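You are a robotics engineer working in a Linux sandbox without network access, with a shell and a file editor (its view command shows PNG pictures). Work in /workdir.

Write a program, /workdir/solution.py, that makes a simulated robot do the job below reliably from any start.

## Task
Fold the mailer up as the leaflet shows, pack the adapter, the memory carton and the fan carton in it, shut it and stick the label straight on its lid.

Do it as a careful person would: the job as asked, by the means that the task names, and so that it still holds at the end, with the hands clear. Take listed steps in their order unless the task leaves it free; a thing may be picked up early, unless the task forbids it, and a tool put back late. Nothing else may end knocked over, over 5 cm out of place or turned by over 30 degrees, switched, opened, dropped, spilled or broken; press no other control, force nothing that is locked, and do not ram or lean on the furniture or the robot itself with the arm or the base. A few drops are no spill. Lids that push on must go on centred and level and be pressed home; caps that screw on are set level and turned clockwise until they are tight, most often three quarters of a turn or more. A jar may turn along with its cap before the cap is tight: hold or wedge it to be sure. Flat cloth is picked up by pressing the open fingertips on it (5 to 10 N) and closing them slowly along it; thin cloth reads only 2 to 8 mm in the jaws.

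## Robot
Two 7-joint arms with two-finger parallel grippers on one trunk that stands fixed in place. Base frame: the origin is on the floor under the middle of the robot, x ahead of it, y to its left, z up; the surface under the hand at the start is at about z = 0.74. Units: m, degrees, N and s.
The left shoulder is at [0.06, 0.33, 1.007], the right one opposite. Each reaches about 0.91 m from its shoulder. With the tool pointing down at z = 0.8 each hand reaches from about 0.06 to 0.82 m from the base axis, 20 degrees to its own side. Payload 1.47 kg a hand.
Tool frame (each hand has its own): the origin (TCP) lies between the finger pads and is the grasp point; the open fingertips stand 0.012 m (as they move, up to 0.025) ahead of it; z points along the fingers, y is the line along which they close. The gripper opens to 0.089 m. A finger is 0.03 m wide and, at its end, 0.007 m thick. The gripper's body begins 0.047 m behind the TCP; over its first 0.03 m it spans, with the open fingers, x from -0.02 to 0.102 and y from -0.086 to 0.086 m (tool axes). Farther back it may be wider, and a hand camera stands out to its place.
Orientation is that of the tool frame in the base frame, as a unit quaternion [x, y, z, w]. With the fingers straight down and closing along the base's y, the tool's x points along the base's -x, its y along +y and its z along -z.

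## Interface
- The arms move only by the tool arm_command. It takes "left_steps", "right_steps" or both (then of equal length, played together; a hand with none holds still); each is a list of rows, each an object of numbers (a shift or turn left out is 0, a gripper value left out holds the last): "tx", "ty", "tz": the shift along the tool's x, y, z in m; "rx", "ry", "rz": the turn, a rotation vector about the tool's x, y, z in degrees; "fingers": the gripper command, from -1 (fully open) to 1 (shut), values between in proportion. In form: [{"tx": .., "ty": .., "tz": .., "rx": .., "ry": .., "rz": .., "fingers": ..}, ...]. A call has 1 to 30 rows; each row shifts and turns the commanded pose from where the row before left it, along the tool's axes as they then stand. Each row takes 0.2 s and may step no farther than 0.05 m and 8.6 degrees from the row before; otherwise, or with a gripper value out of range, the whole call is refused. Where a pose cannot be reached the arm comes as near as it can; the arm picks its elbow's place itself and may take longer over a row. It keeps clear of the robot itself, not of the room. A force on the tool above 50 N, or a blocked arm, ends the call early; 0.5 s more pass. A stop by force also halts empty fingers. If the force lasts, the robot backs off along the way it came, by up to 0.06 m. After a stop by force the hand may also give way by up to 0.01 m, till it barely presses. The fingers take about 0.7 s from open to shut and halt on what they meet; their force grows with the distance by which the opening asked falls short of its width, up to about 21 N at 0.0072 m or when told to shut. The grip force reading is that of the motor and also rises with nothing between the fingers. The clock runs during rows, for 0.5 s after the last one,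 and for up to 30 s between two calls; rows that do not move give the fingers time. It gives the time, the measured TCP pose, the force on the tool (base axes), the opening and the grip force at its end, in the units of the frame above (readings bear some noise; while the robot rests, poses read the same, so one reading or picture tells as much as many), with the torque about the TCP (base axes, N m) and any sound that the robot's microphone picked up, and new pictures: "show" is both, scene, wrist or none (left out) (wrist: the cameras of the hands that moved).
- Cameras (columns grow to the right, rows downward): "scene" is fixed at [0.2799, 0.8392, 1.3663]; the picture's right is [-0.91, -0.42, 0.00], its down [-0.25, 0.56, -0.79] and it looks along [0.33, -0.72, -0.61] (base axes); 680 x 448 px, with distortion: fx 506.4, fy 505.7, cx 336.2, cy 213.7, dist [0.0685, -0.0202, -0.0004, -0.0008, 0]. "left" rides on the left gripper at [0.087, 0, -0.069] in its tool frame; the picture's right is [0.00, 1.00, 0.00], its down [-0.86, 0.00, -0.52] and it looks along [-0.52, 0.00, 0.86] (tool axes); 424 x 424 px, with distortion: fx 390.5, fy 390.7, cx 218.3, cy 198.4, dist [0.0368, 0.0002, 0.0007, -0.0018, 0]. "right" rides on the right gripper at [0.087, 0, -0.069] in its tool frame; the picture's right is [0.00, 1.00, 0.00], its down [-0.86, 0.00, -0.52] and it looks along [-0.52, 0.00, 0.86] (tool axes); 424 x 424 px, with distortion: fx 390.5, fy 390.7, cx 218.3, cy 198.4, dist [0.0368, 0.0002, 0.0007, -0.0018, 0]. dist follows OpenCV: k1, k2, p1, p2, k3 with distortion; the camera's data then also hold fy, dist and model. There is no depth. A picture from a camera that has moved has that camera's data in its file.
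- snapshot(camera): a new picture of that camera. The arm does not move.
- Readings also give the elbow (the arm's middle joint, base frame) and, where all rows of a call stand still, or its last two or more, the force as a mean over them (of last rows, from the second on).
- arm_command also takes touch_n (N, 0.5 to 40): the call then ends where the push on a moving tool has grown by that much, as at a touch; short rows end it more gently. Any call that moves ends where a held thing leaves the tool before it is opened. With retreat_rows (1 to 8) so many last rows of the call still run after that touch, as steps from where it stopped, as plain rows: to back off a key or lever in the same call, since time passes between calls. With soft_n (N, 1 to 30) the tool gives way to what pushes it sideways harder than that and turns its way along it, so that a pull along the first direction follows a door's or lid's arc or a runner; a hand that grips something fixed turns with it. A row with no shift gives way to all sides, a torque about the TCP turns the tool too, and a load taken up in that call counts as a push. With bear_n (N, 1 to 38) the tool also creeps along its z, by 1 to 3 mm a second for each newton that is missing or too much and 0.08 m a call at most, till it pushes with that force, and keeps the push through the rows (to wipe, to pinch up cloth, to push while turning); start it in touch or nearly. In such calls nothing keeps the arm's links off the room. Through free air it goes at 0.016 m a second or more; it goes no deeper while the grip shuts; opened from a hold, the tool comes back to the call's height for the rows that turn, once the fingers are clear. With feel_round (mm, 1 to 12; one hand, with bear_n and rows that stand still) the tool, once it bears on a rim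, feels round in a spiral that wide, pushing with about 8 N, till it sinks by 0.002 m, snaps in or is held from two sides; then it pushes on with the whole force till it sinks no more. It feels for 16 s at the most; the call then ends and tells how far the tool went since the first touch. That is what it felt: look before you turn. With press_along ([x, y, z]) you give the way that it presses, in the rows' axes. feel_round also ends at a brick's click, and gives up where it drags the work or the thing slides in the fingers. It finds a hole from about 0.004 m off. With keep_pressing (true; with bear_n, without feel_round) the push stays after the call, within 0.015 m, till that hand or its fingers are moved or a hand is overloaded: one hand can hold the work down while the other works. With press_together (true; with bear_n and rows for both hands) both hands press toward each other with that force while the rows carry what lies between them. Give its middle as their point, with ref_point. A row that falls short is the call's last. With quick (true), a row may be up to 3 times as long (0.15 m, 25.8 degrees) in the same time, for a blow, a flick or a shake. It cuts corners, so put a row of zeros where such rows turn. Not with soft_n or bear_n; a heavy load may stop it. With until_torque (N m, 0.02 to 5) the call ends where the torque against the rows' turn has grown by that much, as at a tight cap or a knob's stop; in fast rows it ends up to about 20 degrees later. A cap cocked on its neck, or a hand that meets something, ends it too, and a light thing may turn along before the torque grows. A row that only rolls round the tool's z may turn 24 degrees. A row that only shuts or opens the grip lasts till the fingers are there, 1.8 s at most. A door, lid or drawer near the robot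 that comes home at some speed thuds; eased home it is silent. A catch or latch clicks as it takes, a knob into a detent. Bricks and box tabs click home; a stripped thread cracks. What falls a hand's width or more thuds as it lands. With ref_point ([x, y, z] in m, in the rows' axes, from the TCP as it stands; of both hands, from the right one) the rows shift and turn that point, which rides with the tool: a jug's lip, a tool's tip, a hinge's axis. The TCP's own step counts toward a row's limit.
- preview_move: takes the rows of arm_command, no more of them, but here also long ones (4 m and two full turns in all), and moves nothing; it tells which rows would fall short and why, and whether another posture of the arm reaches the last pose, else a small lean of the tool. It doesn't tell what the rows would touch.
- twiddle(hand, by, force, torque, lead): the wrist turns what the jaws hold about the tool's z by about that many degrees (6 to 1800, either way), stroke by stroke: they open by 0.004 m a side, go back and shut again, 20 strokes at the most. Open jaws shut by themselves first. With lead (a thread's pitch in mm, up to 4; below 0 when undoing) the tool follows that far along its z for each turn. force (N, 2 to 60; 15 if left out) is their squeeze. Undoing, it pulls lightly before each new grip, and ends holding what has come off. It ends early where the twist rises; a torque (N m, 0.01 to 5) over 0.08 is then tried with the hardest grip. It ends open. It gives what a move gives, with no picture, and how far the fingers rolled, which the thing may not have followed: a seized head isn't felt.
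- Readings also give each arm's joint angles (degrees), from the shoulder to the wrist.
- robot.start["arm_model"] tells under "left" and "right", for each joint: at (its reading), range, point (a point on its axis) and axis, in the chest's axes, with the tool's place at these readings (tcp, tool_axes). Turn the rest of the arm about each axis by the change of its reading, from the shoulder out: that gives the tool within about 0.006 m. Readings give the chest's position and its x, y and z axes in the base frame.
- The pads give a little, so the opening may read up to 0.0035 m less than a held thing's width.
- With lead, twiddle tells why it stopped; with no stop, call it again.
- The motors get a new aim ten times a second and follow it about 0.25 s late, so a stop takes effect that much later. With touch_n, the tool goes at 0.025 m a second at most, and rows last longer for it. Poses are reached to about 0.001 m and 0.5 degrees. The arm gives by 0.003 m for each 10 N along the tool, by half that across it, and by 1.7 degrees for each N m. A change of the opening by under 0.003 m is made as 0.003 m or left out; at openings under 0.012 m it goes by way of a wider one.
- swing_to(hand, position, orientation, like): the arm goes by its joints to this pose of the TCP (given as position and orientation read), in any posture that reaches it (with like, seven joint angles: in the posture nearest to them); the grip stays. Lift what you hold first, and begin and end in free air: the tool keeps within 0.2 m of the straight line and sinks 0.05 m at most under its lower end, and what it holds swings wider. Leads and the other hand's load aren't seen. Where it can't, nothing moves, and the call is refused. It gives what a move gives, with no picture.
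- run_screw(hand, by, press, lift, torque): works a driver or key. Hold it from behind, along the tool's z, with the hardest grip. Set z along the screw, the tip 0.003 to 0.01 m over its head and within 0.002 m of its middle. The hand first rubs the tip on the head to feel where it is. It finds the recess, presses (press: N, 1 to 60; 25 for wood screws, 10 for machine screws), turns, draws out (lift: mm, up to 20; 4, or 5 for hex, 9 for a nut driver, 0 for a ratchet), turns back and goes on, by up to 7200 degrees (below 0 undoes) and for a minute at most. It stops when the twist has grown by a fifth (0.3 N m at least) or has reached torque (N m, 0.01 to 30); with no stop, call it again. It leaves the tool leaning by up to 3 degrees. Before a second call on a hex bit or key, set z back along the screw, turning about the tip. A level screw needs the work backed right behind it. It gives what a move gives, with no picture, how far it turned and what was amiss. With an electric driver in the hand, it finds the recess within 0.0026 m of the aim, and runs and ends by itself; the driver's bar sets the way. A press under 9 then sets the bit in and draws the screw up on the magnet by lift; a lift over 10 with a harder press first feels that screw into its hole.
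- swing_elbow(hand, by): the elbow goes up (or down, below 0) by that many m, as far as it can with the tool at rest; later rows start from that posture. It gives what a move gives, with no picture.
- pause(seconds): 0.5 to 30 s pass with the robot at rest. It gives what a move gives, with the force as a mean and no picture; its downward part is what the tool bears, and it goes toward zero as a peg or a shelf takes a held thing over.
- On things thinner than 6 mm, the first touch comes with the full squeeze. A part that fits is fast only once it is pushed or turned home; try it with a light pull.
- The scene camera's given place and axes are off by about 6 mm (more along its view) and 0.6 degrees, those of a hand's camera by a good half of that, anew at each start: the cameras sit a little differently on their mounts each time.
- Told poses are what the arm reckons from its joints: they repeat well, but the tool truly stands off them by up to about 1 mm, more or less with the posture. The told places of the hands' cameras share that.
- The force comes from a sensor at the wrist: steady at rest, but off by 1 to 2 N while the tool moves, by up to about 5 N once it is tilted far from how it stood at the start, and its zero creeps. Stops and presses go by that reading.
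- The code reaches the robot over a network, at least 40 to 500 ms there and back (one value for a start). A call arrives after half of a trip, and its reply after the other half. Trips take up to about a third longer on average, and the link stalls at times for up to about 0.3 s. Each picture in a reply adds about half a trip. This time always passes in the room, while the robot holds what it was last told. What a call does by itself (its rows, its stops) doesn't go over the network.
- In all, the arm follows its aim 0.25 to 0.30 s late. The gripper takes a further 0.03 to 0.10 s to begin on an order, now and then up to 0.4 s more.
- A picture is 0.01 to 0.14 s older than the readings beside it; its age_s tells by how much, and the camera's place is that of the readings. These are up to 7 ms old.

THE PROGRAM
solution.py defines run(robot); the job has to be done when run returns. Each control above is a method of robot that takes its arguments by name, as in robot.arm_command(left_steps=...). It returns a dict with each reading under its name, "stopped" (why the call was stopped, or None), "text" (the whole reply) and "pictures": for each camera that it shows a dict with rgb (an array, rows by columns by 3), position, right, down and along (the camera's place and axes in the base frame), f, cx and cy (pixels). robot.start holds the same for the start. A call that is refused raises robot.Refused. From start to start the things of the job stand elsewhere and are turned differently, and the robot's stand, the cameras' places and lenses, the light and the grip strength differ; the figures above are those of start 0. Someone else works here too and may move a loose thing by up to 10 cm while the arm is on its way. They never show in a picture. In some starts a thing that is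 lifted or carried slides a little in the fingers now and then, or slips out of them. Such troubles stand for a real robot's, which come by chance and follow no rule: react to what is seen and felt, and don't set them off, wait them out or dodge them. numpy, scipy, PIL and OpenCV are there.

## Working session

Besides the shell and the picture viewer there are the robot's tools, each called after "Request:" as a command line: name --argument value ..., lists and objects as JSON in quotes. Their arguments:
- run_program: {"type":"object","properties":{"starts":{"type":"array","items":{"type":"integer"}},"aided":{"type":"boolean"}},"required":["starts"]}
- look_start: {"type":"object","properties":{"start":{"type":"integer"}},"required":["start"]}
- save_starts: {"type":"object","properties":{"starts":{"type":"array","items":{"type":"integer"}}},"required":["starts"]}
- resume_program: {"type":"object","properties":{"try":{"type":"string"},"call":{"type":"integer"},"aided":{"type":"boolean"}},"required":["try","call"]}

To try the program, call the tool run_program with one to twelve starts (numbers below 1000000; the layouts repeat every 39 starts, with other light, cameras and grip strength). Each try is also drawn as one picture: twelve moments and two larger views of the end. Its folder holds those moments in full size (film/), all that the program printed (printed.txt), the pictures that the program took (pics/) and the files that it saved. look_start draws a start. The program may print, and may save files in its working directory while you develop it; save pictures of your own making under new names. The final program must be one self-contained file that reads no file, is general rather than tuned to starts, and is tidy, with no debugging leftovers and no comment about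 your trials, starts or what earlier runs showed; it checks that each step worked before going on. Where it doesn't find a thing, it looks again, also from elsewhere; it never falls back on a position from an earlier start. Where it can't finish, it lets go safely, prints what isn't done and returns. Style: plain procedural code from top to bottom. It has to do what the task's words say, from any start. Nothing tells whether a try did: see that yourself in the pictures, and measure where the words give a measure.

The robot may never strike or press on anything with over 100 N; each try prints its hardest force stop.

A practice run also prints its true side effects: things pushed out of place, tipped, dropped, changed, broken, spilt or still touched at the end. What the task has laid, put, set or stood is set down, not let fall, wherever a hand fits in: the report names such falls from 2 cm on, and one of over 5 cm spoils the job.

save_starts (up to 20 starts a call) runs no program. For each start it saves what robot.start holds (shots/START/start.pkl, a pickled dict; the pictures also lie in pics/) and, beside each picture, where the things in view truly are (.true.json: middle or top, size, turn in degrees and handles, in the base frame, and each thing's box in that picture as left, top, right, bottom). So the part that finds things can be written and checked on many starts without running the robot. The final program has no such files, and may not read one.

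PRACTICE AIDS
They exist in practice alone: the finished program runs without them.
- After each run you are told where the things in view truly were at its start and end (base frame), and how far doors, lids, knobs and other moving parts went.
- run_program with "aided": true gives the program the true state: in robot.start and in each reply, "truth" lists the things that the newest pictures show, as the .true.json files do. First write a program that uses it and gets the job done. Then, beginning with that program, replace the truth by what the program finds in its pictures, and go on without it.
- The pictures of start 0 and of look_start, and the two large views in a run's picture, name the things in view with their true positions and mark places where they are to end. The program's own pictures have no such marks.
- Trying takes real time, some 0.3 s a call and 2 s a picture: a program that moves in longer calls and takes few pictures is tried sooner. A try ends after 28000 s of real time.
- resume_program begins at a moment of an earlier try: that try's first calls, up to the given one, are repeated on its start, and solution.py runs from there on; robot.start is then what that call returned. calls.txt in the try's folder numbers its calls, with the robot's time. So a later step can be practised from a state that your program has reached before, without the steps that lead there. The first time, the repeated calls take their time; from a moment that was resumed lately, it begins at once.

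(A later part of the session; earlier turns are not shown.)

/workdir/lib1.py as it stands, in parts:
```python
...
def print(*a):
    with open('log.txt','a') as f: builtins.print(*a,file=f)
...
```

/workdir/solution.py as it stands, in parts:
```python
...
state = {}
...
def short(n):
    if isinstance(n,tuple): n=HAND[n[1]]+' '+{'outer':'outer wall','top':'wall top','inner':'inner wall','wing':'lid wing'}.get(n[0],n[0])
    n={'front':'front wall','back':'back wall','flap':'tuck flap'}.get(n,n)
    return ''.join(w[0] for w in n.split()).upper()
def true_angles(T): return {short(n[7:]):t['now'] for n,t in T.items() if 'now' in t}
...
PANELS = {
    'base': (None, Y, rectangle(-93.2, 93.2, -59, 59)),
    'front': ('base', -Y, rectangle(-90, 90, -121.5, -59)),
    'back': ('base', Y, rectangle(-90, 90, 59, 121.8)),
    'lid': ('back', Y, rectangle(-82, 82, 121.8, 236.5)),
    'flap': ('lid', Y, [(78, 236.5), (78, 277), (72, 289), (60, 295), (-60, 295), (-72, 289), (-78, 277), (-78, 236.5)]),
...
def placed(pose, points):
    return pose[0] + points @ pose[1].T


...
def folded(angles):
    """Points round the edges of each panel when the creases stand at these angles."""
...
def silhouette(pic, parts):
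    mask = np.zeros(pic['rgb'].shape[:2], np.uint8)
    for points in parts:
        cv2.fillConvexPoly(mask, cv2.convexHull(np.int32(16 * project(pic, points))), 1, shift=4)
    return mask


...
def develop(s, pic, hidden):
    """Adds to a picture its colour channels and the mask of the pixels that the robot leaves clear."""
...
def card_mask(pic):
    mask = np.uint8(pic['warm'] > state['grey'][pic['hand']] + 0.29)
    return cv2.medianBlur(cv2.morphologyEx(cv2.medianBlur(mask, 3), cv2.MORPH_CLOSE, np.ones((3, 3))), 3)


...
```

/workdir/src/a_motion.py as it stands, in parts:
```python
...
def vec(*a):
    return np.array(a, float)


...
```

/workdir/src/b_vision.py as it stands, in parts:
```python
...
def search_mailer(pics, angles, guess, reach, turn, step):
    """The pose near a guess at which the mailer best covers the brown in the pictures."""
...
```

Request:
resume_program --try "086_start4" --call 335 --aided true

```text
start 4: the program ran to its end; ended at 551 s after 16 calls; force stops 0; side effects: post box front is still touched; post box right inner is still touched; picture: runs/088_start4/film.png
truly, at the start (base frame, m): mailer middle [0.44, 0.252, 0.741], turned -107.0 degrees; adapter middle [0.477, 0.554, 0.758], turned -69.0 degrees; mailer inside top [0.443, 0.25, 0.743], turned -107.0 degrees; memory carton middle [0.406, 0.528, 0.754], turned -69.0 degrees; fan carton middle [0.33, 0.499, 0.755], turned -69.0 degrees; label middle [0.504, -0.14, 0.815], turned -74.0 degrees; mailer right inner wall middle [0.383, 0.066, 0.741], turned to 0.0 degrees (shut 90.0, open 0.0); mailer right wall top middle [0.393, 0.099, 0.741], turned to 0.0 degrees (shut 90.0, open 0.0); grey work tray middle [0.4, 0.526, 0.744],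 turned -69.0 degrees; mailer right outer wall middle [0.403, 0.132, 0.741], turned to -0.0 degrees (shut 90.0, open 0.0); mailer right back ear middle [0.491, 0.114, 0.741], turned to 0.0 degrees (shut 90.0, open 0.0); mailer right front ear middle [0.32, 0.167, 0.741], turned to -0.0 degrees (shut 90.0, open 0.0); mailer left front ear middle [0.388, 0.389, 0.741], turned to -0.0 degrees (shut 90.0, open 0.0); mailer left inner wall middle [0.497, 0.437, 0.741], turned to 0.0 degrees (shut 90.0, open 0.0); mailer left wall top middle [0.486, 0.404, 0.741], turned to 0.0 degrees (shut 90.0, open 0.0); mailer left outer wall middle [0.476, 0.371, 0.741], turned to -0.0 degrees (shut 90.0, open 0.0)
truly, at the end (base frame, m): mailer middle [0.445, 0.26, 0.742], turned -94.0 degrees; adapter middle [0.477, 0.554, 0.758], turned -69.0 degrees; mailer inside top [0.449, 0.259, 0.744], turned -94.0 degrees; memory carton middle [0.406, 0.528, 0.754], turned -69.0 degrees; fan carton middle [0.33, 0.499, 0.755], turned -69.0 degrees; label middle [0.504, -0.14, 0.815], turned -74.0 degrees; mailer right inner wall middle [0.435, 0.108, 0.823], turned to 7.1 degrees (shut 90.0, open 0.0); mailer left front ear middle [0.419, 0.352, 0.773], turned to 89.5 degrees (shut 90.0, open 0.0); mailer front wall middle [0.386, 0.264, 0.774], turned to 89.8 degrees (shut 90.0, open 0.0); mailer left wall top middle [0.452, 0.35, 0.806], turned to 85.3 degrees (shut 90.0, open 0.0); mailer left inner wall middle [0.451, 0.346, 0.775], turned to 94.0 degrees (shut 90.0, open 0.0); mailer left outer wall middle [0.452, 0.353, 0.774], turned to 89.6 degrees (shut 90.0, open 0.0); mailer right wall top middle [0.436, 0.123, 0.793], turned to 7.8 degrees (shut 90.0, open 0.0); mailer left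 back ear middle [0.485, 0.347, 0.773], turned to 89.5 degrees (shut 90.0, open 0.0); mailer right outer wall middle [0.438, 0.146, 0.766], turned to 48.8 degrees (shut 90.0, open 0.0); mailer right front ear middle [0.406, 0.172, 0.773], turned to 88.9 degrees (shut 90.0, open 0.0)
truly, parts that move: mailer right inner wall turns from 90 (shut) to 0 (open) degrees: 0 at the start, 0 to 7.8 on the way, 7.1 at the end; mailer right wall top turns from 90 (shut) to 0 (open) degrees: 0 at the start, 0 to 8.7 on the way, 7.8 at the end; mailer right outer wall turns from 90 (shut) to 0 (open) degrees: -0 at the start, -0 to 48.8 on the way, 48.8 at the end; mailer right back ear turns from 90 (shut) to 0 (open) degrees: 0 at the start, 0 to 0 on the way, 0 at the end; mailer right front ear turns from 90 (shut) to 0 (open) degrees: -0 at the start, -0 to 88.9 on the way, 88.9 at the end; mailer left front ear turns from 90 (shut) to 0 (open) degrees: -0 at the start, -0 to 89.5 on the way, 89.5 at the end; mailer left inner wall turns from 90 (shut) to 0 (open) degrees: 0 at the start, 0 to 94 on the way, 94 at the end; mailer left wall top turns from 90 (shut) to 0 (open) degrees: 0 at the start, 0 to 85.3 on the way, 85.3 at the end
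```

```bash
cd /workdir && ./lg; cat tools/sheet.py; python3 tools/sheet.py - 0,4,1 1
```

```text
--- 088_start4
[208.1 -20 33] [[0.2 0.6 -0.7]
 [1 0 0.3]
 [0.2 -0.8 -0.6]]
 c310 r [209 -20 32] F [4 -1 -3] w0.0 
 c310 l [-52 -59 45] F [-1 0 -1] w2.9 
 # 1 a BW=89 FW=90 LBE=90 LFE=90 LIW=94 LLW=5 LOW=90 LWT=85 [-3 0 22] 0 12
 c314 l [-44 -59 35] F [-1 0 0] w3.2 
 c314 r [209 -20 32] F [5 -2 -3] w0.0 
 # 2 b BW=89 FW=90 LBE=90 LFE=90 LIW=94 LLW=5 LOW=90 LWT=85 RFE=89 RIW=7 ROW=16 RWT=8 [0 0 3] 0 0
 c318 r [195 -20 57] F [5 -1 -3] w0.0 
 c318 l [-43 -60 35] F [-1 -1 0] w3.2 
 # 3 c BW=89 FW=90 LBE=90 LFE=90 LIW=94 LOW=90 LWT=85 RFE=89 RIW=8 ROW=29 RWT=9 [0 -1 2] 0 0
 c322 r [168 -19 88] F [5 -1 -3] w0.0 
 c322 l [-43 -59 35] F [-1 0 0] w2.9 
 # 4 d FW=90 LBE=90 LFE=90 LIW=94 LOW=90 LWT=85 RFE=89 RIW=7 ROW=49 RWT=8 [0 -1 2] 0 0
import sys,glob,cv2,numpy as np,os
d=sys.argv[1] if len(sys.argv)>1 and sys.argv[1]!='-' else sorted(glob.glob('runs/*'))[-1]
fs=sorted(glob.glob(d+'/s[0-9]*.png'))
if len(sys.argv)>2: fs=fs[eval('slice('+sys.argv[2]+')')]
cols=int(sys.argv[3]) if len(sys.argv)>3 else 3
ims=[]
for f in fs:
    im=cv2.imread(f);im=cv2.resize(im,None,fx=380/im.shape[0],fy=380/im.shape[0],interpolation=cv2.INTER_AREA)
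    im=(255*(im/255.)**.8).astype(np.uint8)
    cv2.putText(im,os.path.basename(f)[:-4],(5,20),0,.6,(0,255,255),2);ims.append(im)
W=max(i.shape[1] for i in ims);ims=[np.pad(i,((0,0),(0,W-i.shape[1]),(0,0))) for i in ims]
while len(ims)%cols: ims.append(ims[0]*0)
cv2.imwrite('v/a.png',np.vstack([np.hstack(ims[i:i+cols]) for i in range(0,len(ims),cols)]))
```

View /workdir/v/a.png

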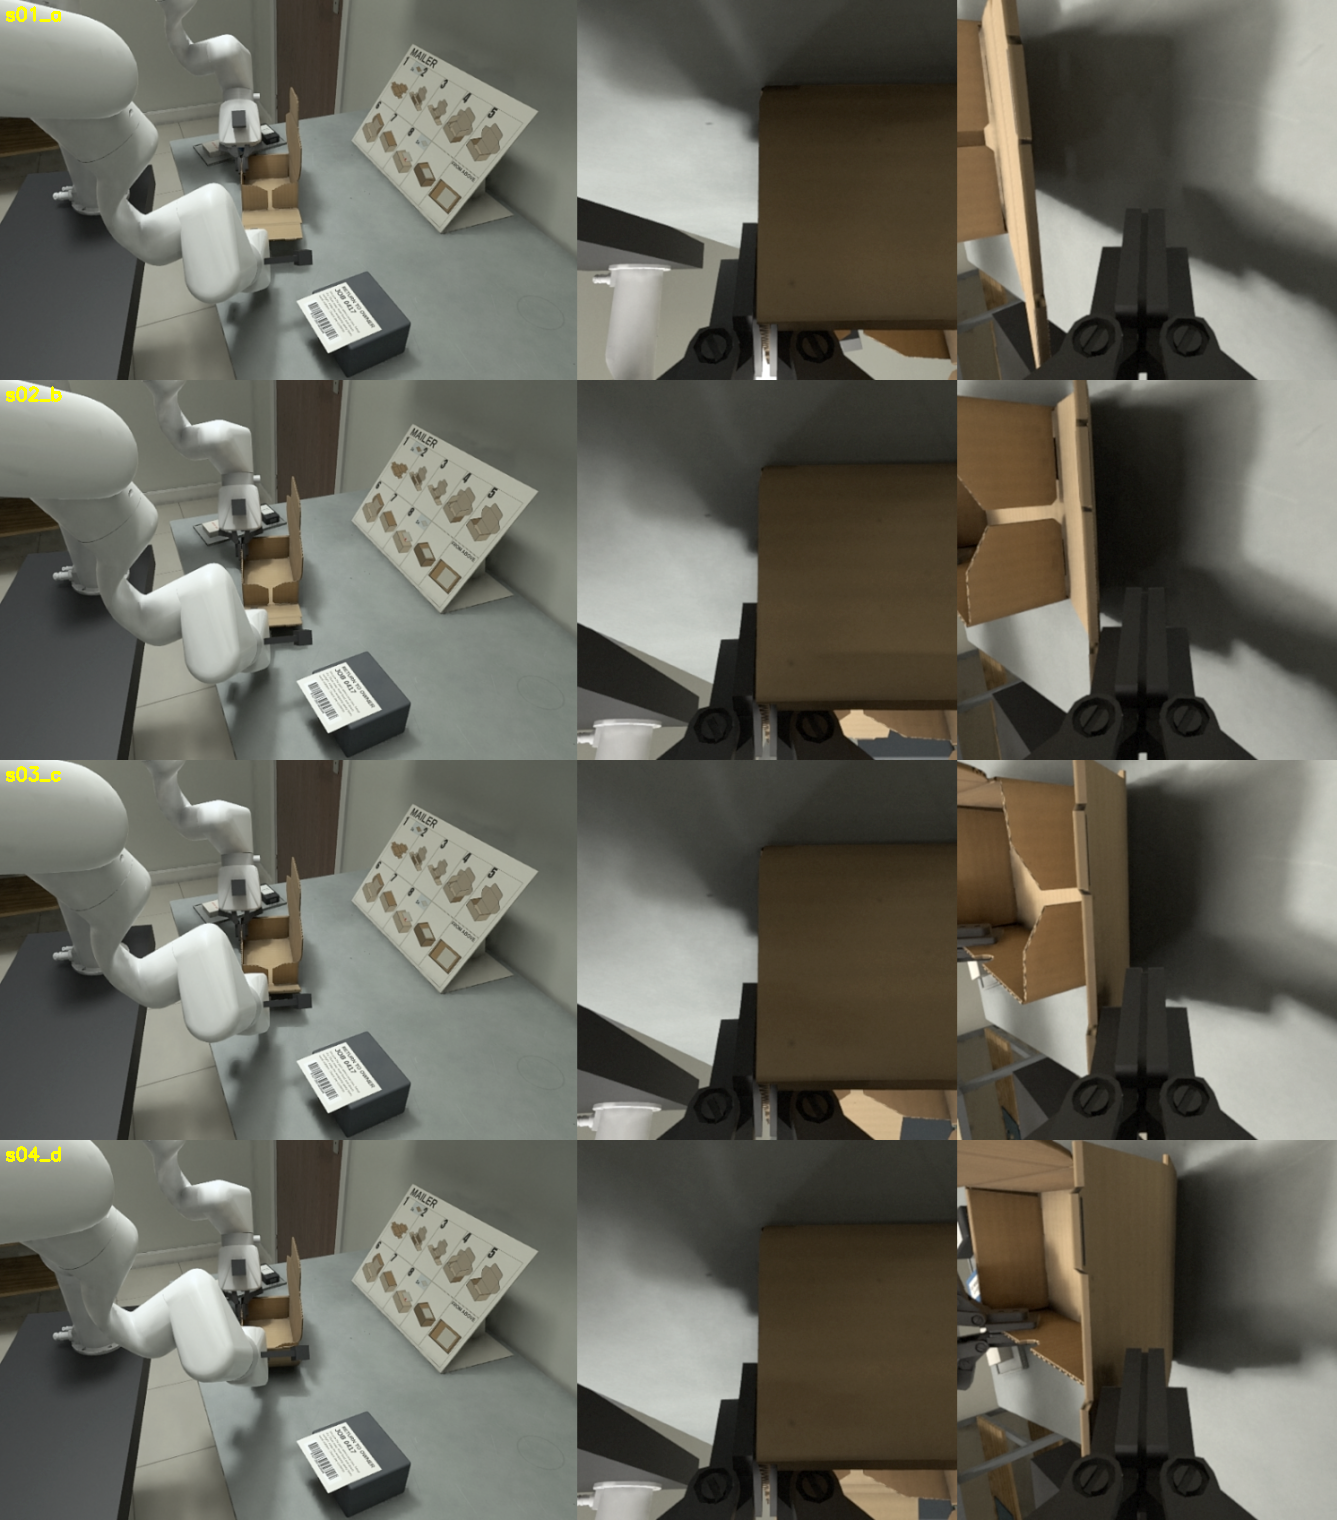

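```bash
cd /workdir && ./lg 40 086_start28; ./lg 12 086_start31; ./lg 14 086_start3/; grep -c "click" runs/08[0-6]*/log.txt | tr '\n' ' '; cat tools/mock.py
```

```text
--- 086_start28
c44 box [433 -169] -115.1 sh0.96 edge 326 -15 8.0
== survey c46
c57 adapter 0.83 [-357 88 31] 0 err [-1.3 0 0.9] 0.0
c98 box [434 -170] -115.0 sh0.96 
c120 box [391 -113] -102.9 sh0.96 
c142 box [383 -104] -92.4 sh0.97 
c172 box [424 -101] -83.9 sh0.96 BW=39/ FW=65/ 
== crease_walls c172 1.3/0.1/98 1.1/0.2/97 0.8/-0.1/97
c208 box [425 -102] -83.8 sh0.97 BW=98/ FW=56/ LBE=-38/-39 RBE=-38/-39 
== overbend_back c208 0.7/-0.1/97
enter 1 cost 10.8 [62 -46 -61 121 172 -54 -103]
enter -1 cost 6.8 [23 -6 -11 113 -150 -66 -82]
 STOP c221 stopped in row 29 (left hand): the force on the tool passed its limit at 57 N (the readings are from after the stop); the commanded pose is now the measured one
TROUBLE c221 a hand met something fold_side fold_ears path 0.6/0.1/98 4.8/2.6/61
 # 1 trouble BW=106 FW=92 LBE=28 LIW=2 LOW=-8 LWT=2 ROW=2 [54 -8 5] -5 2
c238 box [402 -163] -83.6 sh0.67 err [-0.6 2.5] 0.4 FW=56/65 
enter 1 cost 10.0 [58 -49 -65 117 172 -60 -111]
enter -1 cost 6.8 [23 -6 -11 113 -150 -66 -82]
enter -1 cost 6.7 [-20 -59 22 158 72 74 -13]
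TROUBLE c266 it found no way there; nothing moved fold_side roll_side enter f call _answer 1.9/0.6/70 3.9/2.7/53
 # 2 trouble BW=91 FW=90 LFE=88 [1 -1 2] 0 0
c280 box [446 -105] -77.3 sh0.38 err [0.1 8.5] 1.7 BW=98/91 FW=56/65 LBE=-38/90 LFE=0/88 
c288 box [441 -105] -79.3 sh0.55 err [-1.1 2.9] -0.3 BW=98/91 FW=56/65 LBE=-38/90 LFE=0/88 
TROUBLE c288 the mailer was not found locate
 # 3 trouble [5 13 2] 5 0
c299 box [446 -104] -77.6 sh0.39 err [-1 8.2] 1.4 FW=56/65 LBE=-38/90 LFE=0/88 
c307 box [441 -105] -79.3 sh0.55 err [-1.4 2.8] -0.3 FW=56/65 LBE=-38/90 LFE=0/88 
TROUBLE c307 the mailer was not found locate
 # 4 trouble [5 13 2] 5 0
GAVE UP
--- 086_start31
TROUBLE c196 the mailer has moved fold_side confirm 0.7/0.3/94 11.6/4.2/55
 # 1 trouble BW=90 FW=90 [-1 1 2] 0 0
c210 box [519 -127] -84.9 sh0.57 err [0.9 2.9] 0.1 BW=94/88 FW=57/64 
TROUBLE c219 the mailer has moved fold_side confirm 3.8/2.5/57 8.5/3.7/48
 # 2 trouble BW=87 FW=88 [0 0 3] 0 1
c233 box [519 -127] -84.6 sh0.55 err [1.8 2.7] 0.4 BW=94/86 FW=57/64 
TROUBLE c242 the mailer has moved fold_side confirm 0.5/1.3/50 8.2/3.8/48
 # 3 trouble FW=89 [-2 0 2] 0 1
c256 box [518 -128] -84.1 sh0.56 err [1.9 2.5] -0.1 BW=94/85 FW=57/64 
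TROUBLE c265 the mailer has moved fold_side confirm 0.9/1.0/54 9.0/3.8/45
 # 4 trouble FW=89 [-2 0 2] 0 0
GAVE UP
--- calls.txt
--- film
--- film.png
--- log.txt
--- m01.pkl
--- m03.pkl
--- m04.pkl
--- m05.pkl
--- m06.pkl
--- m07.pkl
--- m08.pkl
--- m09.pkl
--- pics
--- printed.txt
--- s01_trouble.png
--- s02_trouble.png
--- s03_trouble.png
--- s04_trouble.png
--- solution.py
--- state150.pkl
--- state186.pkl
--- state46.pkl
--- state57.pkl
--- state68.pkl
--- state79.pkl
--- state90.pkl
--- t02.pkl
runs/080_start29/log.txt:0 runs/081_start29/log.txt:0 runs/082_start17/log.txt:0 runs/083_start17/log.txt:0 runs/084_start3/log.txt:0 runs/085_start3/log.txt:0 runs/086_start13/log.txt:2 runs/086_start16/log.txt:2 runs/086_start28/log.txt:0 runs/086_start3/log.txt:0 runs/086_start31/log.txt:0 runs/086_start4/log.txt:1 import sys,glob,pickle,os;sys.path.insert(0,'tools')
from lay import things as true_things
EDGES={0:(353,7),1:(359,-9),2:(389,-10),3:(428,-6),4:(302,11),5:(383,0),6:(362,10),7:(470,0),8:(419,11),9:(410,1),10:(398,-5),11:(395,-1),12:(404,14),16:(473,-11),17:(437,30),28:(326,-16)}
import re,json;EDGES={**{int(k):tuple(v) for k,v in json.load(open('tools/edges.json')).items()},**EDGES}
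for f in glob.glob('runs/*/log.txt'):
    m=re.search(r'edge (\d+) (-?\d+)',open(f).read())
    if m: EDGES[int(re.search(r'start(\d+)',f)[1])%39]=int(m[1]),int(m[2])
exec(open('solution.py').read())
PIC=pickle.load(open('runs/076_start7/m01.pkl','rb'))['pics'][0];PIC['rgb']=cv2.imdecode(PIC['rgb'],1)
NEAR={};Q={}
def edge_points(parts): return np.vstack([a+(b-a)*k for P in parts for a in P for b in P for k in(0,.25,.5)])
HP={w:np.unique(edge_points(hand_parts((np.zeros(3),np.eye(3)),w)).round(),axis=0) for w in range(0,100,10)}
def boxes():
    l=tp('label');yield 'feeder',l,vec(0,41,-37.5),vec(59,55,37.5)
    if not inside('stick_label'): yield 'feeder',l,vec(0,0,0),vec(51,46,1)
    for n in ITEMS:
        if np.linalg.norm(WHERE[n][0]-tp(n)[0])<1 and not inside('bring','rake'): yield 'item',tp(n),vec(0,0,-15),vec(*ITEMS[n][:2],30)/2
    m=tp('memory carton')
    if not inside('bring','rake'): yield 'tray',(m[0]*[1,1,0]+744.5*Z,m[1]),0,vec(56,120,4.5)
def who(): return ([f.name for f in traceback.extract_stack() if f.name not in('go','path','f','g','arm_command','near','who','check','swing_to','enter','withdraw','park','swing','moved','carry','pin')])[-1]
CLOUD={}
def near(tag,P,r=0):
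    if '-c' in sys.argv and tag!='card': W=(P-state['frame'][0])@state['frame'][1];CLOUD.setdefault((who(),r),[]).append(W[W[:,2]-r<85])
    for n,pose,c,h in boxes():
        e=abs((P-pose[0])@pose[1]-c)-h;d=(np.linalg.norm(np.maximum(e,0),axis=1)+np.minimum(e.max(1),0)-r).min()
        if d<(12 if tag!='card' else 4) and not(n=='feeder' and d>1 and inside('peel_label')): k=who()+':'+tag+'/'+n;NEAR[k]=min(NEAR.get(k,99),d)
def arm_points(s):
    p,R,_,pl=forward(s,Q[s]);k=np.linspace(0,1,8)[:,None]
    return np.vstack([pl[3]+(pl[5]-pl[3])*k,p-R[:,2]*(120+170*k)])
def check(s,p,R,w):
    p=1000*p+TIP*R[:,2]
    if s in Q:
        q=inverse(s,p,R,Q[s])
        if q is None: NEAR[who()+':ik%d'%s]=0
        else: Q[s]=q
        if p[2]<950: near('arm',arm_points(s),55)
        if -s in Q:
            d=np.linalg.norm(arm_points(s)[:,None]-arm_points(-s),axis=2).min()-110
            if d<25: k=who()+':arms';NEAR[k]=min(NEAR.get(k,99),d)
    if p[2]<900: near('hand',placed((p,R),HP[int(round(w*100))*10]))
def moved(a,b,angles):
    P=np.vstack(folded(angles))
    for k in np.linspace(.1,1,10): near('card',placed(between(a,b,k),P))
class Mock:
    class Refused(Exception): pass
    def __init__(me):
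        me.p={h:(vec(.45,-.3*s,1.05),ori(-Z,-X)) for s,h in HAND.items()};me.w={h:.089 for h in me.p};me.t=0;me.start=me.out()
    def out(me,stopped=None):
        o=dict(stopped=stopped,text='',clock=me.t,heard=None)
        for h,(p,R) in me.p.items(): o.update({h+'_position':p.tolist(),h+'_orientation':Rotation.from_matrix(R).as_quat(),h+'_contact_force':[0,0,0],h+'_torque':[0,0,0],h+'_width':max(me.w[h]+.004*inside('bring'),.003 if 'label' not in ''.join(f.name for f in traceback.extract_stack()) else .0004),h+'_grasp_force':10,h+'_joint angles':[0]*7})
        return o
    def arm_command(me,**k):
        for h in me.p:
            for r in k.get(h+'_steps',[]):
                p,R=me.p[h];d=vec(*[r.get(a,0) for a in('tx','ty','tz')]);w=vec(*[r.get(a,0) for a in('rx','ry','rz')])
                if np.linalg.norm(d)>.05 or np.linalg.norm(w)>8.6: raise me.Refused('row')
                me.p[h]=p+R@d,R@cv2.Rodrigues(np.radians(w))[0];me.t+=.2
                if 'fingers' in r: me.w[h]=(1-r['fingers'])*.04445
                check(1 if h=='right' else -1,*me.p[h],me.w[h])
        me.t+=.7;o=me.out('changed by as much as was asked' if 'touch_n' in k and not inside('bring','rake') else None)
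        if o['stopped']: o['heard']='click, click'
        return o
    def pause(me,seconds): me.t+=seconds;return me.out()
    def swing_to(me,hand,position,orientation,like=None): me.t+=3;me.p[hand]=vec(*position),Rotation.from_quat(orientation).as_matrix();s=1 if hand=='right' else -1;Q[s]=np.radians(like);check(s,*me.p[hand],me.w[hand]);return me.out()
    def snapshot(me,camera): return {**me.out(),'pictures':{camera:dict(PIC)}}
REAL='-v' in sys.argv
def stub(name,f):
    old=globals()[name]
    def g(*a,**k):
        if REAL: old(*a,**k)
        return f(*a,**k)
    globals()[name]=g
def tp(n): t=TT[n];return pose_at(1000*t['centre'][0],1000*t['centre'][1],t['yaw'],740 if n=='mailer' else 1000*t['foot_top_z'][1])
def inside(*n): return any(f.name in n for f in traceback.extract_stack())
stub('search_mailer',lambda *a:tp('mailer'));stub('fit_mailer',lambda pics,angles,pose,free=(),**k:(pose,{**{n:0 for n in free},**angles},1))
stub('find_edge',lambda p:((placed(pose_at(0,0,EDGES[L][1]-90),EDGES[L][0]*Y),rot(Z,EDGES[L][1]-90)),9))
stub('search_thing',lambda n,pic,near,reach:(1,WHERE.get(n,(near,state['frame'][1]))))
stub('fit_thing',lambda n,pics,pose:(1 if not inside('in_box') or np.linalg.norm(to_work(*pose)[0])<90 else 0,pose))
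def wrap(name,after):
    old=globals()[name]
    def g(*a): o=old(*a);after(*a);return o
    globals()[name]=g
wrap('rake',lambda n,pose:(OUT.append('rake'),WHERE.update({n:shifted(pose,-(distance_out(pose)-690)*unit((pose[0]-[60,330,0])*[1,1,0]))})))
wrap('bring',lambda n,pose,x:WHERE.update({n:to_base(vec(x,0,20),rot(Z,90))}));wrap('slide_left',lambda n,a,x:WHERE.update({n:to_base(vec(x,0,20),rot(Z,90))}))
def wrap2(name):
    old=globals()[name]
    def g(*a): f=state['frame'];o=old(*a);moved(f,state['frame'],{**state['angles'],**({'front':66,'back':36} if inside('crease_walls') else {})});return o
    globals()[name]=g
wrap2('carry');wrap2('drag_blank')
def log(*a):
    if a[0]=='enter' and float(a[2][5:])>8.5: OUT.append('%s%d:%s'%([f.name for f in traceback.extract_stack() if f.name not in('enter','log','g')][-1],a[1],a[2][5:]))
    elif a[0].startswith(('TROUBLE','pinch','retry')): OUT.append(' '.join(map(str,a)))
def mark(n):
    if n in('crease_walls','fold_side') and '-s' in sys.argv: OUT.append('%s(%.0f,%.0f,%.0f)'%(n[0].upper(),*state['frame'][0][:2],yaw_of(state['frame'][1])))
def report(*a):pass
report_thing=trace=report;TRIES=1
for L in [int(a) for a in sys.argv[1:] if a.isdigit()] or sorted(EDGES):
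    TT=true_things(L);OUT=[]
    for f in glob.glob('runs/*/m01.pkl')+glob.glob('runs/*/d.pkl'):
        if int(re.search(r'start(\d+)',f)[1])%39==L and len({*ITEMS,'label'}-set(TT)): d=pickle.load(open(f,'rb'));TT={**(d['T'] if 'm01' in f else d[1]),**TT}
    WHERE={n:tp(n) for n in [*ITEMS,'label']};state.clear();NEAR.clear();Q.clear();r=Mock();t=time.time();run(r);print(L,*OUT,*['%s=%.0f'%kv for kv in NEAR.items()],flush=True)

if '-c' in sys.argv: pickle.dump(CLOUD,open('/tmp/cloud.pkl','wb'))cat: /workdir/runs/086_start3/calls.txt/log.txt: Not a directory
cat: /workdir/runs/086_start3/film/log.txt: No such file or directory
cat: /workdir/runs/086_start3/film.png/log.txt: Not a directory
cat: /workdir/runs/086_start3/log.txt/log.txt: Not a directory
cat: /workdir/runs/086_start3/m01.pkl/log.txt: Not a directory
cat: /workdir/runs/086_start3/m03.pkl/log.txt: Not a directory
cat: /workdir/runs/086_start3/m04.pkl/log.txt: Not a directory
cat: /workdir/runs/086_start3/m05.pkl/log.txt: Not a directory
cat: /workdir/runs/086_start3/m06.pkl/log.txt: Not a directory
cat: /workdir/runs/086_start3/m07.pkl/log.txt: Not a directory
cat: /workdir/runs/086_start3/m08.pkl/log.txt: Not a directory
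cat: /workdir/runs/086_start3/m09.pkl/log.txt: Not a directory
cat: /workdir/runs/086_start3/pics/log.txt: No such file or directory
cat: /workdir/runs/086_start3/printed.txt/log.txt: Not a directory
cat: /workdir/runs/086_start3/s01_trouble.png/log.txt: Not a directory
cat: /workdir/runs/086_start3/s02_trouble.png/log.txt: Not a directory
cat: /workdir/runs/086_start3/s03_trouble.png/log.txt: Not a directory
cat: /workdir/runs/086_start3/s04_trouble.png/log.txt: Not a directory
cat: /workdir/runs/086_start3/solution.py/log.txt: Not a directory
cat: /workdir/runs/086_start3/state150.pkl/log.txt: Not a directory
cat: /workdir/runs/086_start3/state186.pkl/log.txt: Not a directory
cat: /workdir/runs/086_start3/state46.pkl/log.txt: Not a directory
cat: /workdir/runs/086_start3/state57.pkl/log.txt: Not a directory
cat: /workdir/runs/086_start3/state68.pkl/log.txt: Not a directory
cat: /workdir/runs/086_start3/state79.pkl/log.txt: Not a directory
cat: /workdir/runs/086_start3/state90.pkl/log.txt: Not a directory
cat: /workdir/runs/086_start3/t02.pkl/log.txt: Not a directory
```

```bash
cd /workdir && python3 tools/sheet.py runs/086_start28 0,2,1 1
```

```text
(no output)
```

View /workdir/v/a.png

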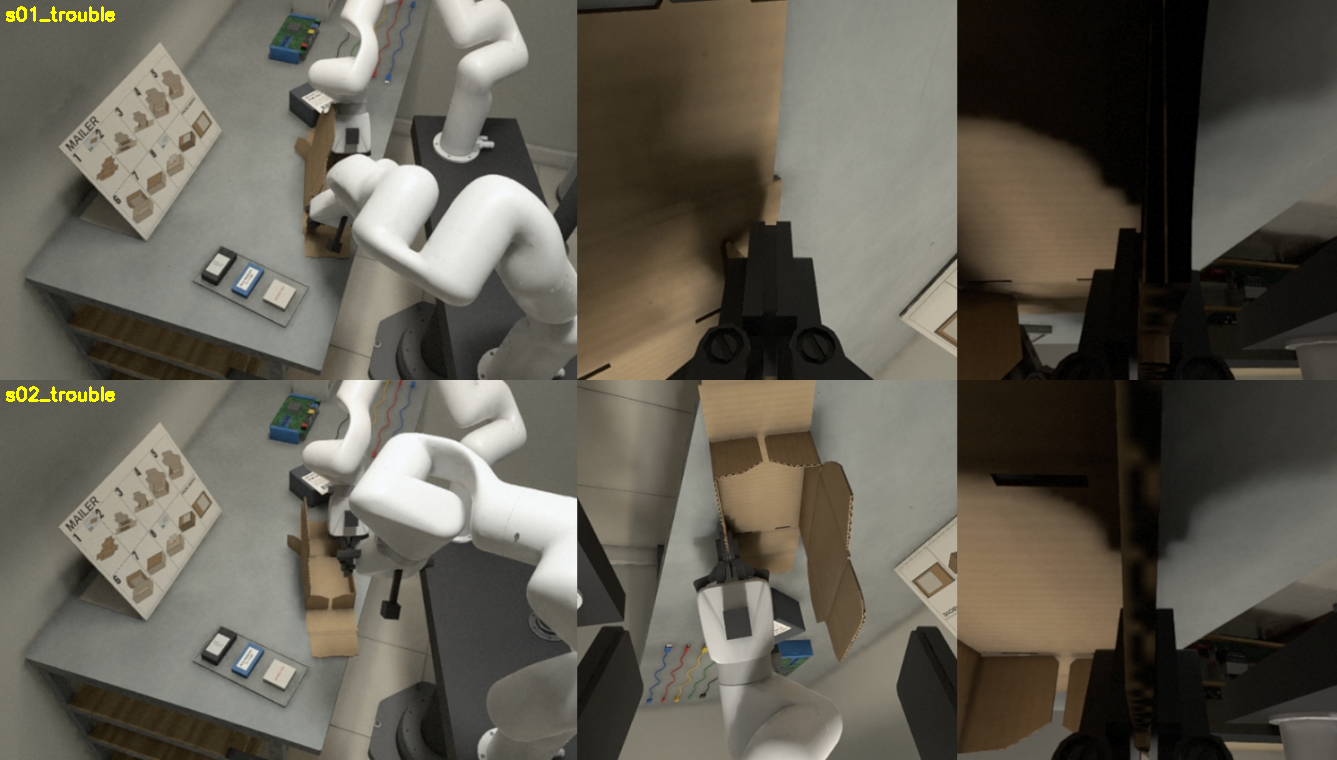

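```bash
cd /workdir && cat ed | head -30; ./ed <<'E'
@b_vision
def fit_mailer(pics
=>
def search_creases(pics, angles, pose, free):
    """The angles of these creases at which the mailer best covers the brown; where that is not clear they stay."""
    evidence = [pic['clear'] * (card_mask(pic) - 0.5) for pic in pics]

    def cover(angles):
        shape = [placed(pose, rim) for rim in folded(angles)]
        return sum((image * silhouette(pic, shape)).sum() for pic, image in zip(pics, evidence))

    for name in free:
        best = max(({**angles, name: angle} for angle in range(-45, 121, 8)), key=cover)
        if cover(best) > cover(angles) + 150:
            angles = best
    return angles


def fit_mailer(pics
E
./mk r1.py; cat > tools/vt2.py <<'E'
import sys,glob,pickle,re
exec(open('solution.py').read())
def load(f):
    d=pickle.load(open(f,'rb'));state.clear();state.update(d['state']);pics=[]
    for p in d['pics']:
        p['rgb']=cv2.imdecode(p['rgb'],1);c=np.unpackbits(p['clear'])[:424*424].reshape(424,424).astype(np.float32);p=develop(p['hand'],p,[]);p['clear']=c;pics.append(p)
    return d,pics
if __name__=='__main__':
  for f in sorted(sum([glob.glob('runs/%s*/m*.pkl'%a) for a in sys.argv[1:]],[])):
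    if 'm01' in f: continue
    d,pics=load(f);A=true_angles(d['T']);a0=state['angles']
    pose,a1,sh=fit_mailer(pics,a0,state['frame'],d['free'])
    t=time.time();a2=search_creases(pics,a1,pose,[n for n in PANELS if n!='base']);t=time.time()-t
    ch=[n for n in a2 if a2[n]!=a1.get(n,0)]
    p3,a3,sh3=fit_mailer(pics,a2,pose,[*{*ch,*d['free']}]) if ch else (pose,a1,sh)
    bad=[n for n in PANELS if n!='base' and abs(A.get(short(n),a3.get(n,0))-a3.get(n,0))>12 or n in ch]
    if bad or sh<.9: print(f[5:-4],'%.2f %.2f'%(sh,sh3),*['%s %.0f>%.0f/%.0f'%(short(n),a1.get(n,0),a3.get(n,0),A.get(short(n),np.nan)) for n in bad])
  print(t)
E
python3 tools/vt2.py 086
```

```text
#!/usr/bin/env python3
# usage: ./ed <<< blocks  "@file" / old / "=>" / new
import sys,re
for m in re.finditer(r'^@(\S+)\n(.*?)\n=>\n(.*?)(?=^@|\Z)',sys.stdin.read(),re.S|re.M):
    import glob
    f=glob.glob('/workdir/src/'+m[1]+'*')[0] if not m[1].endswith('.py') else m[1];s=open(f).read();old,new=m[2],m[3][:-1]
    if ' ... ' in old:
        a,b=old.split(' ... ');i=s.find(a);j=s.find(b,i+len(a)) if b!='END' else len(s)-4
        if i<0 or j<0 or s.count(a)>1: print('FAILED',f,old[:60]);continue
        s=s[:i]+new+s[j+len(b):]
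    elif s.count(old)!=1: print('FAILED',s.count(old),f,old[:60]);continue
    else: s=s.replace(old,new)
    open(f,'w').write(s)
086_start13/m06 0.16 0.24 TF 0>-2/nan LBE 0>132/0 LOW 0>133/0 LWT 0>49/0 RFE 0>116/0 RLW 0>-46/0
086_start13/m11 0.59 0.87 BW 94>89/88 TF 0>1/1 LLW 0>1/1
086_start13/m12 0.60 0.88 BW 94>87/86 L 0>-0/0
086_start16/m08 0.49 0.81 BW 97>92/91 L 0>-0/0
086_start16/m09 0.60 0.98 FW 55>63/64 BW 97>91/91 L 0>0/0 TF 0>1/1
086_start28/m08 0.57 0.90 FW 56>63/65 L 0>107/-0 LBE -38>18/nan
086_start28/m09 0.36 0.83 BW 98>91/91 L 0>-1/0 LFE 0>93/88 LBE -38>95/90 RBE -38>-37/-39 RLW 0>0/0
086_start28/m10 0.55 0.99 FW 56>64/65 BW 98>91/91 TF 0>-0/-1 LFE 0>84/88 LBE -38>93/90
086_start28/m11 0.39 0.83 BW 98>91/nan L 0>-1/0 LFE 0>93/88 LBE -38>101/90 RBE -38>-37/nan RLW 0>1/0
086_start28/m12 0.55 0.99 FW 56>64/65 BW 98>91/nan TF 0>-0/-1 LFE 0>86/88 LBE -38>93/90
086_start3/m07 0.55 0.85 BW 94>89/88
086_start3/m08 0.57 0.85 BW 94>86/86 L 0>1/0
086_start3/m09 0.56 0.85 BW 94>85/84 L 0>0/1 TF 0>1/1 LLW 0>-0/0 RLW 0>0/0
086_start31/m07 0.57 0.97 FW 57>64/64 BW 94>89/88 TF 0>0/1
086_start31/m08 0.55 0.96 FW 57>64/64 BW 94>87/86 L 0>0/0
086_start31/m09 0.56 0.97 FW 57>64/64 BW 94>85/85 L 0>1/0 TF 0>0/1
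086_start4/m10 0.54 0.76 BW 97>91/91 L 0>0/0 RBE -36>-34/-38 RLW 0>1/0
086_start4/m11 0.56 0.97 FW 55>63/64 BW 97>91/91 L 0>1/0 TF 0>1/1
086_start4/m13 0.85 0.95 RFE 90>50/88 RBE 90>47/91 ROW 94>5/3 RWT 90>-58/nan RIW 90>90/26
086_start4/m14 0.84 0.96 RFE 90>50/88 RBE 90>45/nan ROW 94>5/nan RWT 90>-60/nan RIW 90>90/26
086_start4/m16 0.83 0.95 RFE 90>52/88 RBE 90>48/nan ROW 94>5/nan RWT 90>-60/nan RIW 90>90/26
086_start4/m24 0.37 0.96 FW 90>91/91 BW 90>92/91 L -1>4/4 RFE 90>45/nan RBE 90>45/90 RLW 0>147/0 ROW 94>8/nan RWT 90>-69/0 RIW 90>90/26
086_start4/m25 0.60 0.98 BW 90>92/91 L -1>4/4 TF 0>0/2 RFE 90>47/88 RBE 90>58/90 ROW 94>0/3 RWT 90>-18/0 RIW 90>48/26
086_start4/m27 0.62 0.97 FW 90>91/91 BW 90>92/nan RFE 90>37/88 RBE 90>41/90 ROW 94>4/nan RWT 90>-57/0 RIW 90>90/26
086_start4/m29 0.63 0.97 FW 90>91/nan BW 90>92/nan RFE 90>37/88 RBE 90>52/90 ROW 94>2/nan RWT 90>-53/0 RIW 90>90/26
086_start4/m31 0.85 0.98 LLW 92>92/49 RFE 90>42/88 RBE 90>53/90 ROW 94>3/nan RWT 90>-53/0 RIW 90>90/26
086_start4/m32 0.87 1.00 LLW 92>92/48 RFE 90>51/88 RBE 90>54/90 RLW 86>83/96 ROW 94>3/nan RWT 90>-52/0 RIW 90>90/26
086_start4/m33 0.09 1.00 FW 90>91/nan BW 90>88/nan L 351>5/5 LLW 92>92/22 RFE 90>35/88 RBE 90>50/90 ROW 94>4/2 RWT 90>-55/-1 RIW 90>90/24
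086_start4/m34 0.85 0.99 LLW 92>92/22 RFE 90>37/88 RBE 90>53/90 ROW 94>2/2 RWT 90>-51/-1 RIW 90>90/24
086_start4/m35 0.61 0.98 FW 90>89/nan L 130>51/52 LLW 92>-3/-6 RFE 90>55/88 RBE 90>57/90 ROW 94>6/3 RWT 90>-63/-1 RIW 90>90/24
086_start4/m36 0.71 0.88 LLW 92>6/-6 RFE 90>47/88 RBE 90>53/90 ROW 94>5/3 RWT 90>-64/-1 RIW 90>90/24
086_start4/m37 0.67 0.97 BW 90>91/nan TF 90>73/72 LLW 92>-5/-6 RFE 90>53/88 RBE 90>56/90 ROW 94>7/4 RWT 90>-66/-1 RIW 90>90/24
086_start4/m38 0.65 0.89 BW 90>92/nan TF 90>70/72 LLW 92>6/-6 RFE 90>41/88 RBE 90>54/90 ROW 94>6/4 RWT 90>-69/-1 RIW 90>90/24
0.8618998527526855
```

```bash
cd /workdir && ./ed <<'E'
@b_vision
def search_creases(pics, angles, pose, free): ... def fit_mailer(pics
=>
def fit_mailer(pics
@b_vision
def find_edge(pics):
=>
def fit_creases(pics, angles, pose, free):
    """Like fit_mailer, but also hunts down, one by one, the creases that stand far from where they were thought to be."""
    evidence = [pic['clear'] * (card_mask(pic) - 0.5) for pic in pics]

    def cover(change):
        shape = [placed(pose, rim) for rim in folded({**angles, **change})]
        return sum((image * silhouette(pic, shape)).sum() for pic, image in zip(pics, evidence))

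    for _ in range(8):
        pose, angles, share = found = fit_mailer(pics, angles, pose, free)
        change = max(({name: angle} for name in list(PANELS)[1:]
                      for angle in [*range(-45, 111, 11), *(angles.get(name, 0) + vec(-5, 5))]), key=cover)
        if cover(change) < cover({}) + (150 if share > 0.9 else 30):
            break
        angles, free = {**angles, **change}, list({**dict.fromkeys(free), **change})
    return found


def find_edge(pics):
E
./mk r1.py; python3 - <<'E'
s=open('/workdir/tools/vt2.py').read()
a=s.index("    pose,a1,sh=");b=s.index("  print(t)")
s=s[:a]+'''    t=time.time();pose=state['frame'];found=fit_mailer(pics,a0,pose,d['free']);sh=found[2]
    if sh<.7: pose=search_mailer(pics,a0,pose,(130,130),48,10)
    p3,a3,sh3=fit_creases(pics,a0,pose,d['free']);t=time.time()-t
    ch=[n for n in a3 if a3[n]!=a0.get(n,0) and n not in d['free']];m=d['T'].get('mailer')
    bad=[n for n in PANELS if n!='base' and abs(A.get(short(n),a3.get(n,0))-a3.get(n,0))>12 or n in ch]
    if bad or sh3<.9: print(f[5:-4],'%.2f %.2f %.0fs'%(sh,sh3,t),(p3[0]-1000*np.array(m['centre']))[:2] if m else '',*['%s %.0f/%.0f'%(short(n),a3.get(n,0),A.get(short(n),np.nan)) for n in bad])
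'''+s[b:]
open('/workdir/tools/vt2.py','w').write(s)
E
(python3 tools/vt2.py 086_start[123] >/tmp/o1 &  python3 tools/vt2.py 086_start4 >/tmp/o2; wait); cat /tmp/o1 /tmp/o2
```

```text
086_start13/m11 0.59 0.91 3s [1.9 0.8] FW 63/64 L -7/0
086_start13/m12 0.60 0.98 3s [0.5 0.9] FW 64/64 BW 86/86
086_start16/m08 0.49 0.90 3s [ 1.6 -0.4] FW 63/64 L -8/0
086_start16/m09 0.60 0.98 3s [ 1.6 -0.1] FW 63/64 BW 91/91
086_start28/m08 0.57 0.94 4s [0.5 1. ] FW 64/65 L 107/-0 LBE -2/nan
086_start28/m09 0.36 0.97 5s [0.1 1.4] FW 65/65 BW 91/91 LFE 85/88 LBE 110/90
086_start28/m10 0.55 0.99 5s [0.9 1.2] FW 64/65 BW 91/91 LFE 84/88 LBE 93/90
086_start28/m11 0.39 0.97 5s [0.3 1.7] FW 65/65 BW 91/nan LFE 86/88 LBE 96/90
086_start28/m12 0.55 0.99 5s [0.9 1.3] FW 64/65 BW 91/nan LFE 84/88 LBE 93/90
086_start3/m07 0.55 0.92 5s [ 0.8 -0.2] FW 64/64 L -7/0 LLW -5/0 ROW -3/0
086_start3/m08 0.57 0.96 4s [0.5 0.7] FW 64/64 BW 86/86
086_start3/m09 0.56 0.96 4s [0.8 0.3] FW 64/64 BW 85/84
086_start31/m07 0.57 0.97 3s [ 0.  -0.6] FW 64/64 BW 89/88
086_start31/m08 0.55 0.96 3s [ 0.1 -1.5] FW 64/64 BW 87/86
086_start31/m09 0.56 0.97 3s [ 0.3 -1.5] FW 64/64 BW 85/85
3.372117280960083
086_start4/m10 0.54 0.91 4s [0.9 0. ] FW 63/64 L -8/0 LLW -5/0
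086_start4/m11 0.56 0.92 3s [0.8 0.3] FW 63/64 L -8/0
086_start4/m13 0.85 0.95 3s [-0.3 -0.6] RWT -58/nan RIW 90/26
086_start4/m14 0.84 0.95 3s [0.1 0. ] ROW 6/nan RWT -60/nan RIW 90/26
086_start4/m16 0.83 0.95 3s [0.1 0.1] ROW 6/nan RWT -61/nan RIW 90/26
086_start4/m24 0.37 0.97 5s [-0.6 -0.3] L 6/4 LLW 5/5 ROW 5/nan RWT -59/0 RIW 90/26
086_start4/m25 0.60 0.95 4s [ 0.2 -1.3] BW 95/91 ROW 6/3 RWT -68/0 RIW 90/26
086_start4/m27 0.62 0.91 5s [-0.4 -0.2] TF 7/0 LLW 7/5 ROW 4/nan RWT -58/0 RIW 90/26
086_start4/m29 0.63 0.91 5s [-0.5 -0.2] TF 7/0 LLW 7/5 ROW 3/nan RWT -54/0 RIW 90/26
086_start4/m31 0.85 0.99 3s [ 0.7 -0.1] LLW 92/49 ROW 4/nan RWT -55/0 RIW 90/26
086_start4/m32 0.87 1.00 3s [ 0.5 -0.2] LLW 92/48 ROW 3/nan RWT -56/0 RIW 90/26
086_start4/m33 0.09 1.00 3s [0.1 0.3] LLW 92/22 ROW 9/2 RWT -69/-1 RIW 90/24
086_start4/m34 0.85 0.99 3s [0.4 0.1] LLW 92/22 ROW 3/2 RWT -56/-1 RIW 90/24
086_start4/m35 0.61 0.98 4s [-1.3  0.4] LLW -4/-6 ROW 6/3 RWT -64/-1 RIW 90/24
086_start4/m36 0.71 0.97 5s [-1.2  0.3] L 52/52 LLW -4/-6 ROW 8/3 RWT -67/-1 RIW 90/24
086_start4/m37 0.67 0.97 6s [-1.3  0.8] TF 72/72 LLW -4/-6 ROW 8/4 RWT -69/-1 RIW 90/24
086_start4/m38 0.65 0.94 6s [-1.8  0.4] L 53/53 TF 72/72 LLW -4/-6 ROW 9/4 RWT -73/-1 RIW 90/24
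5.727322340011597
```

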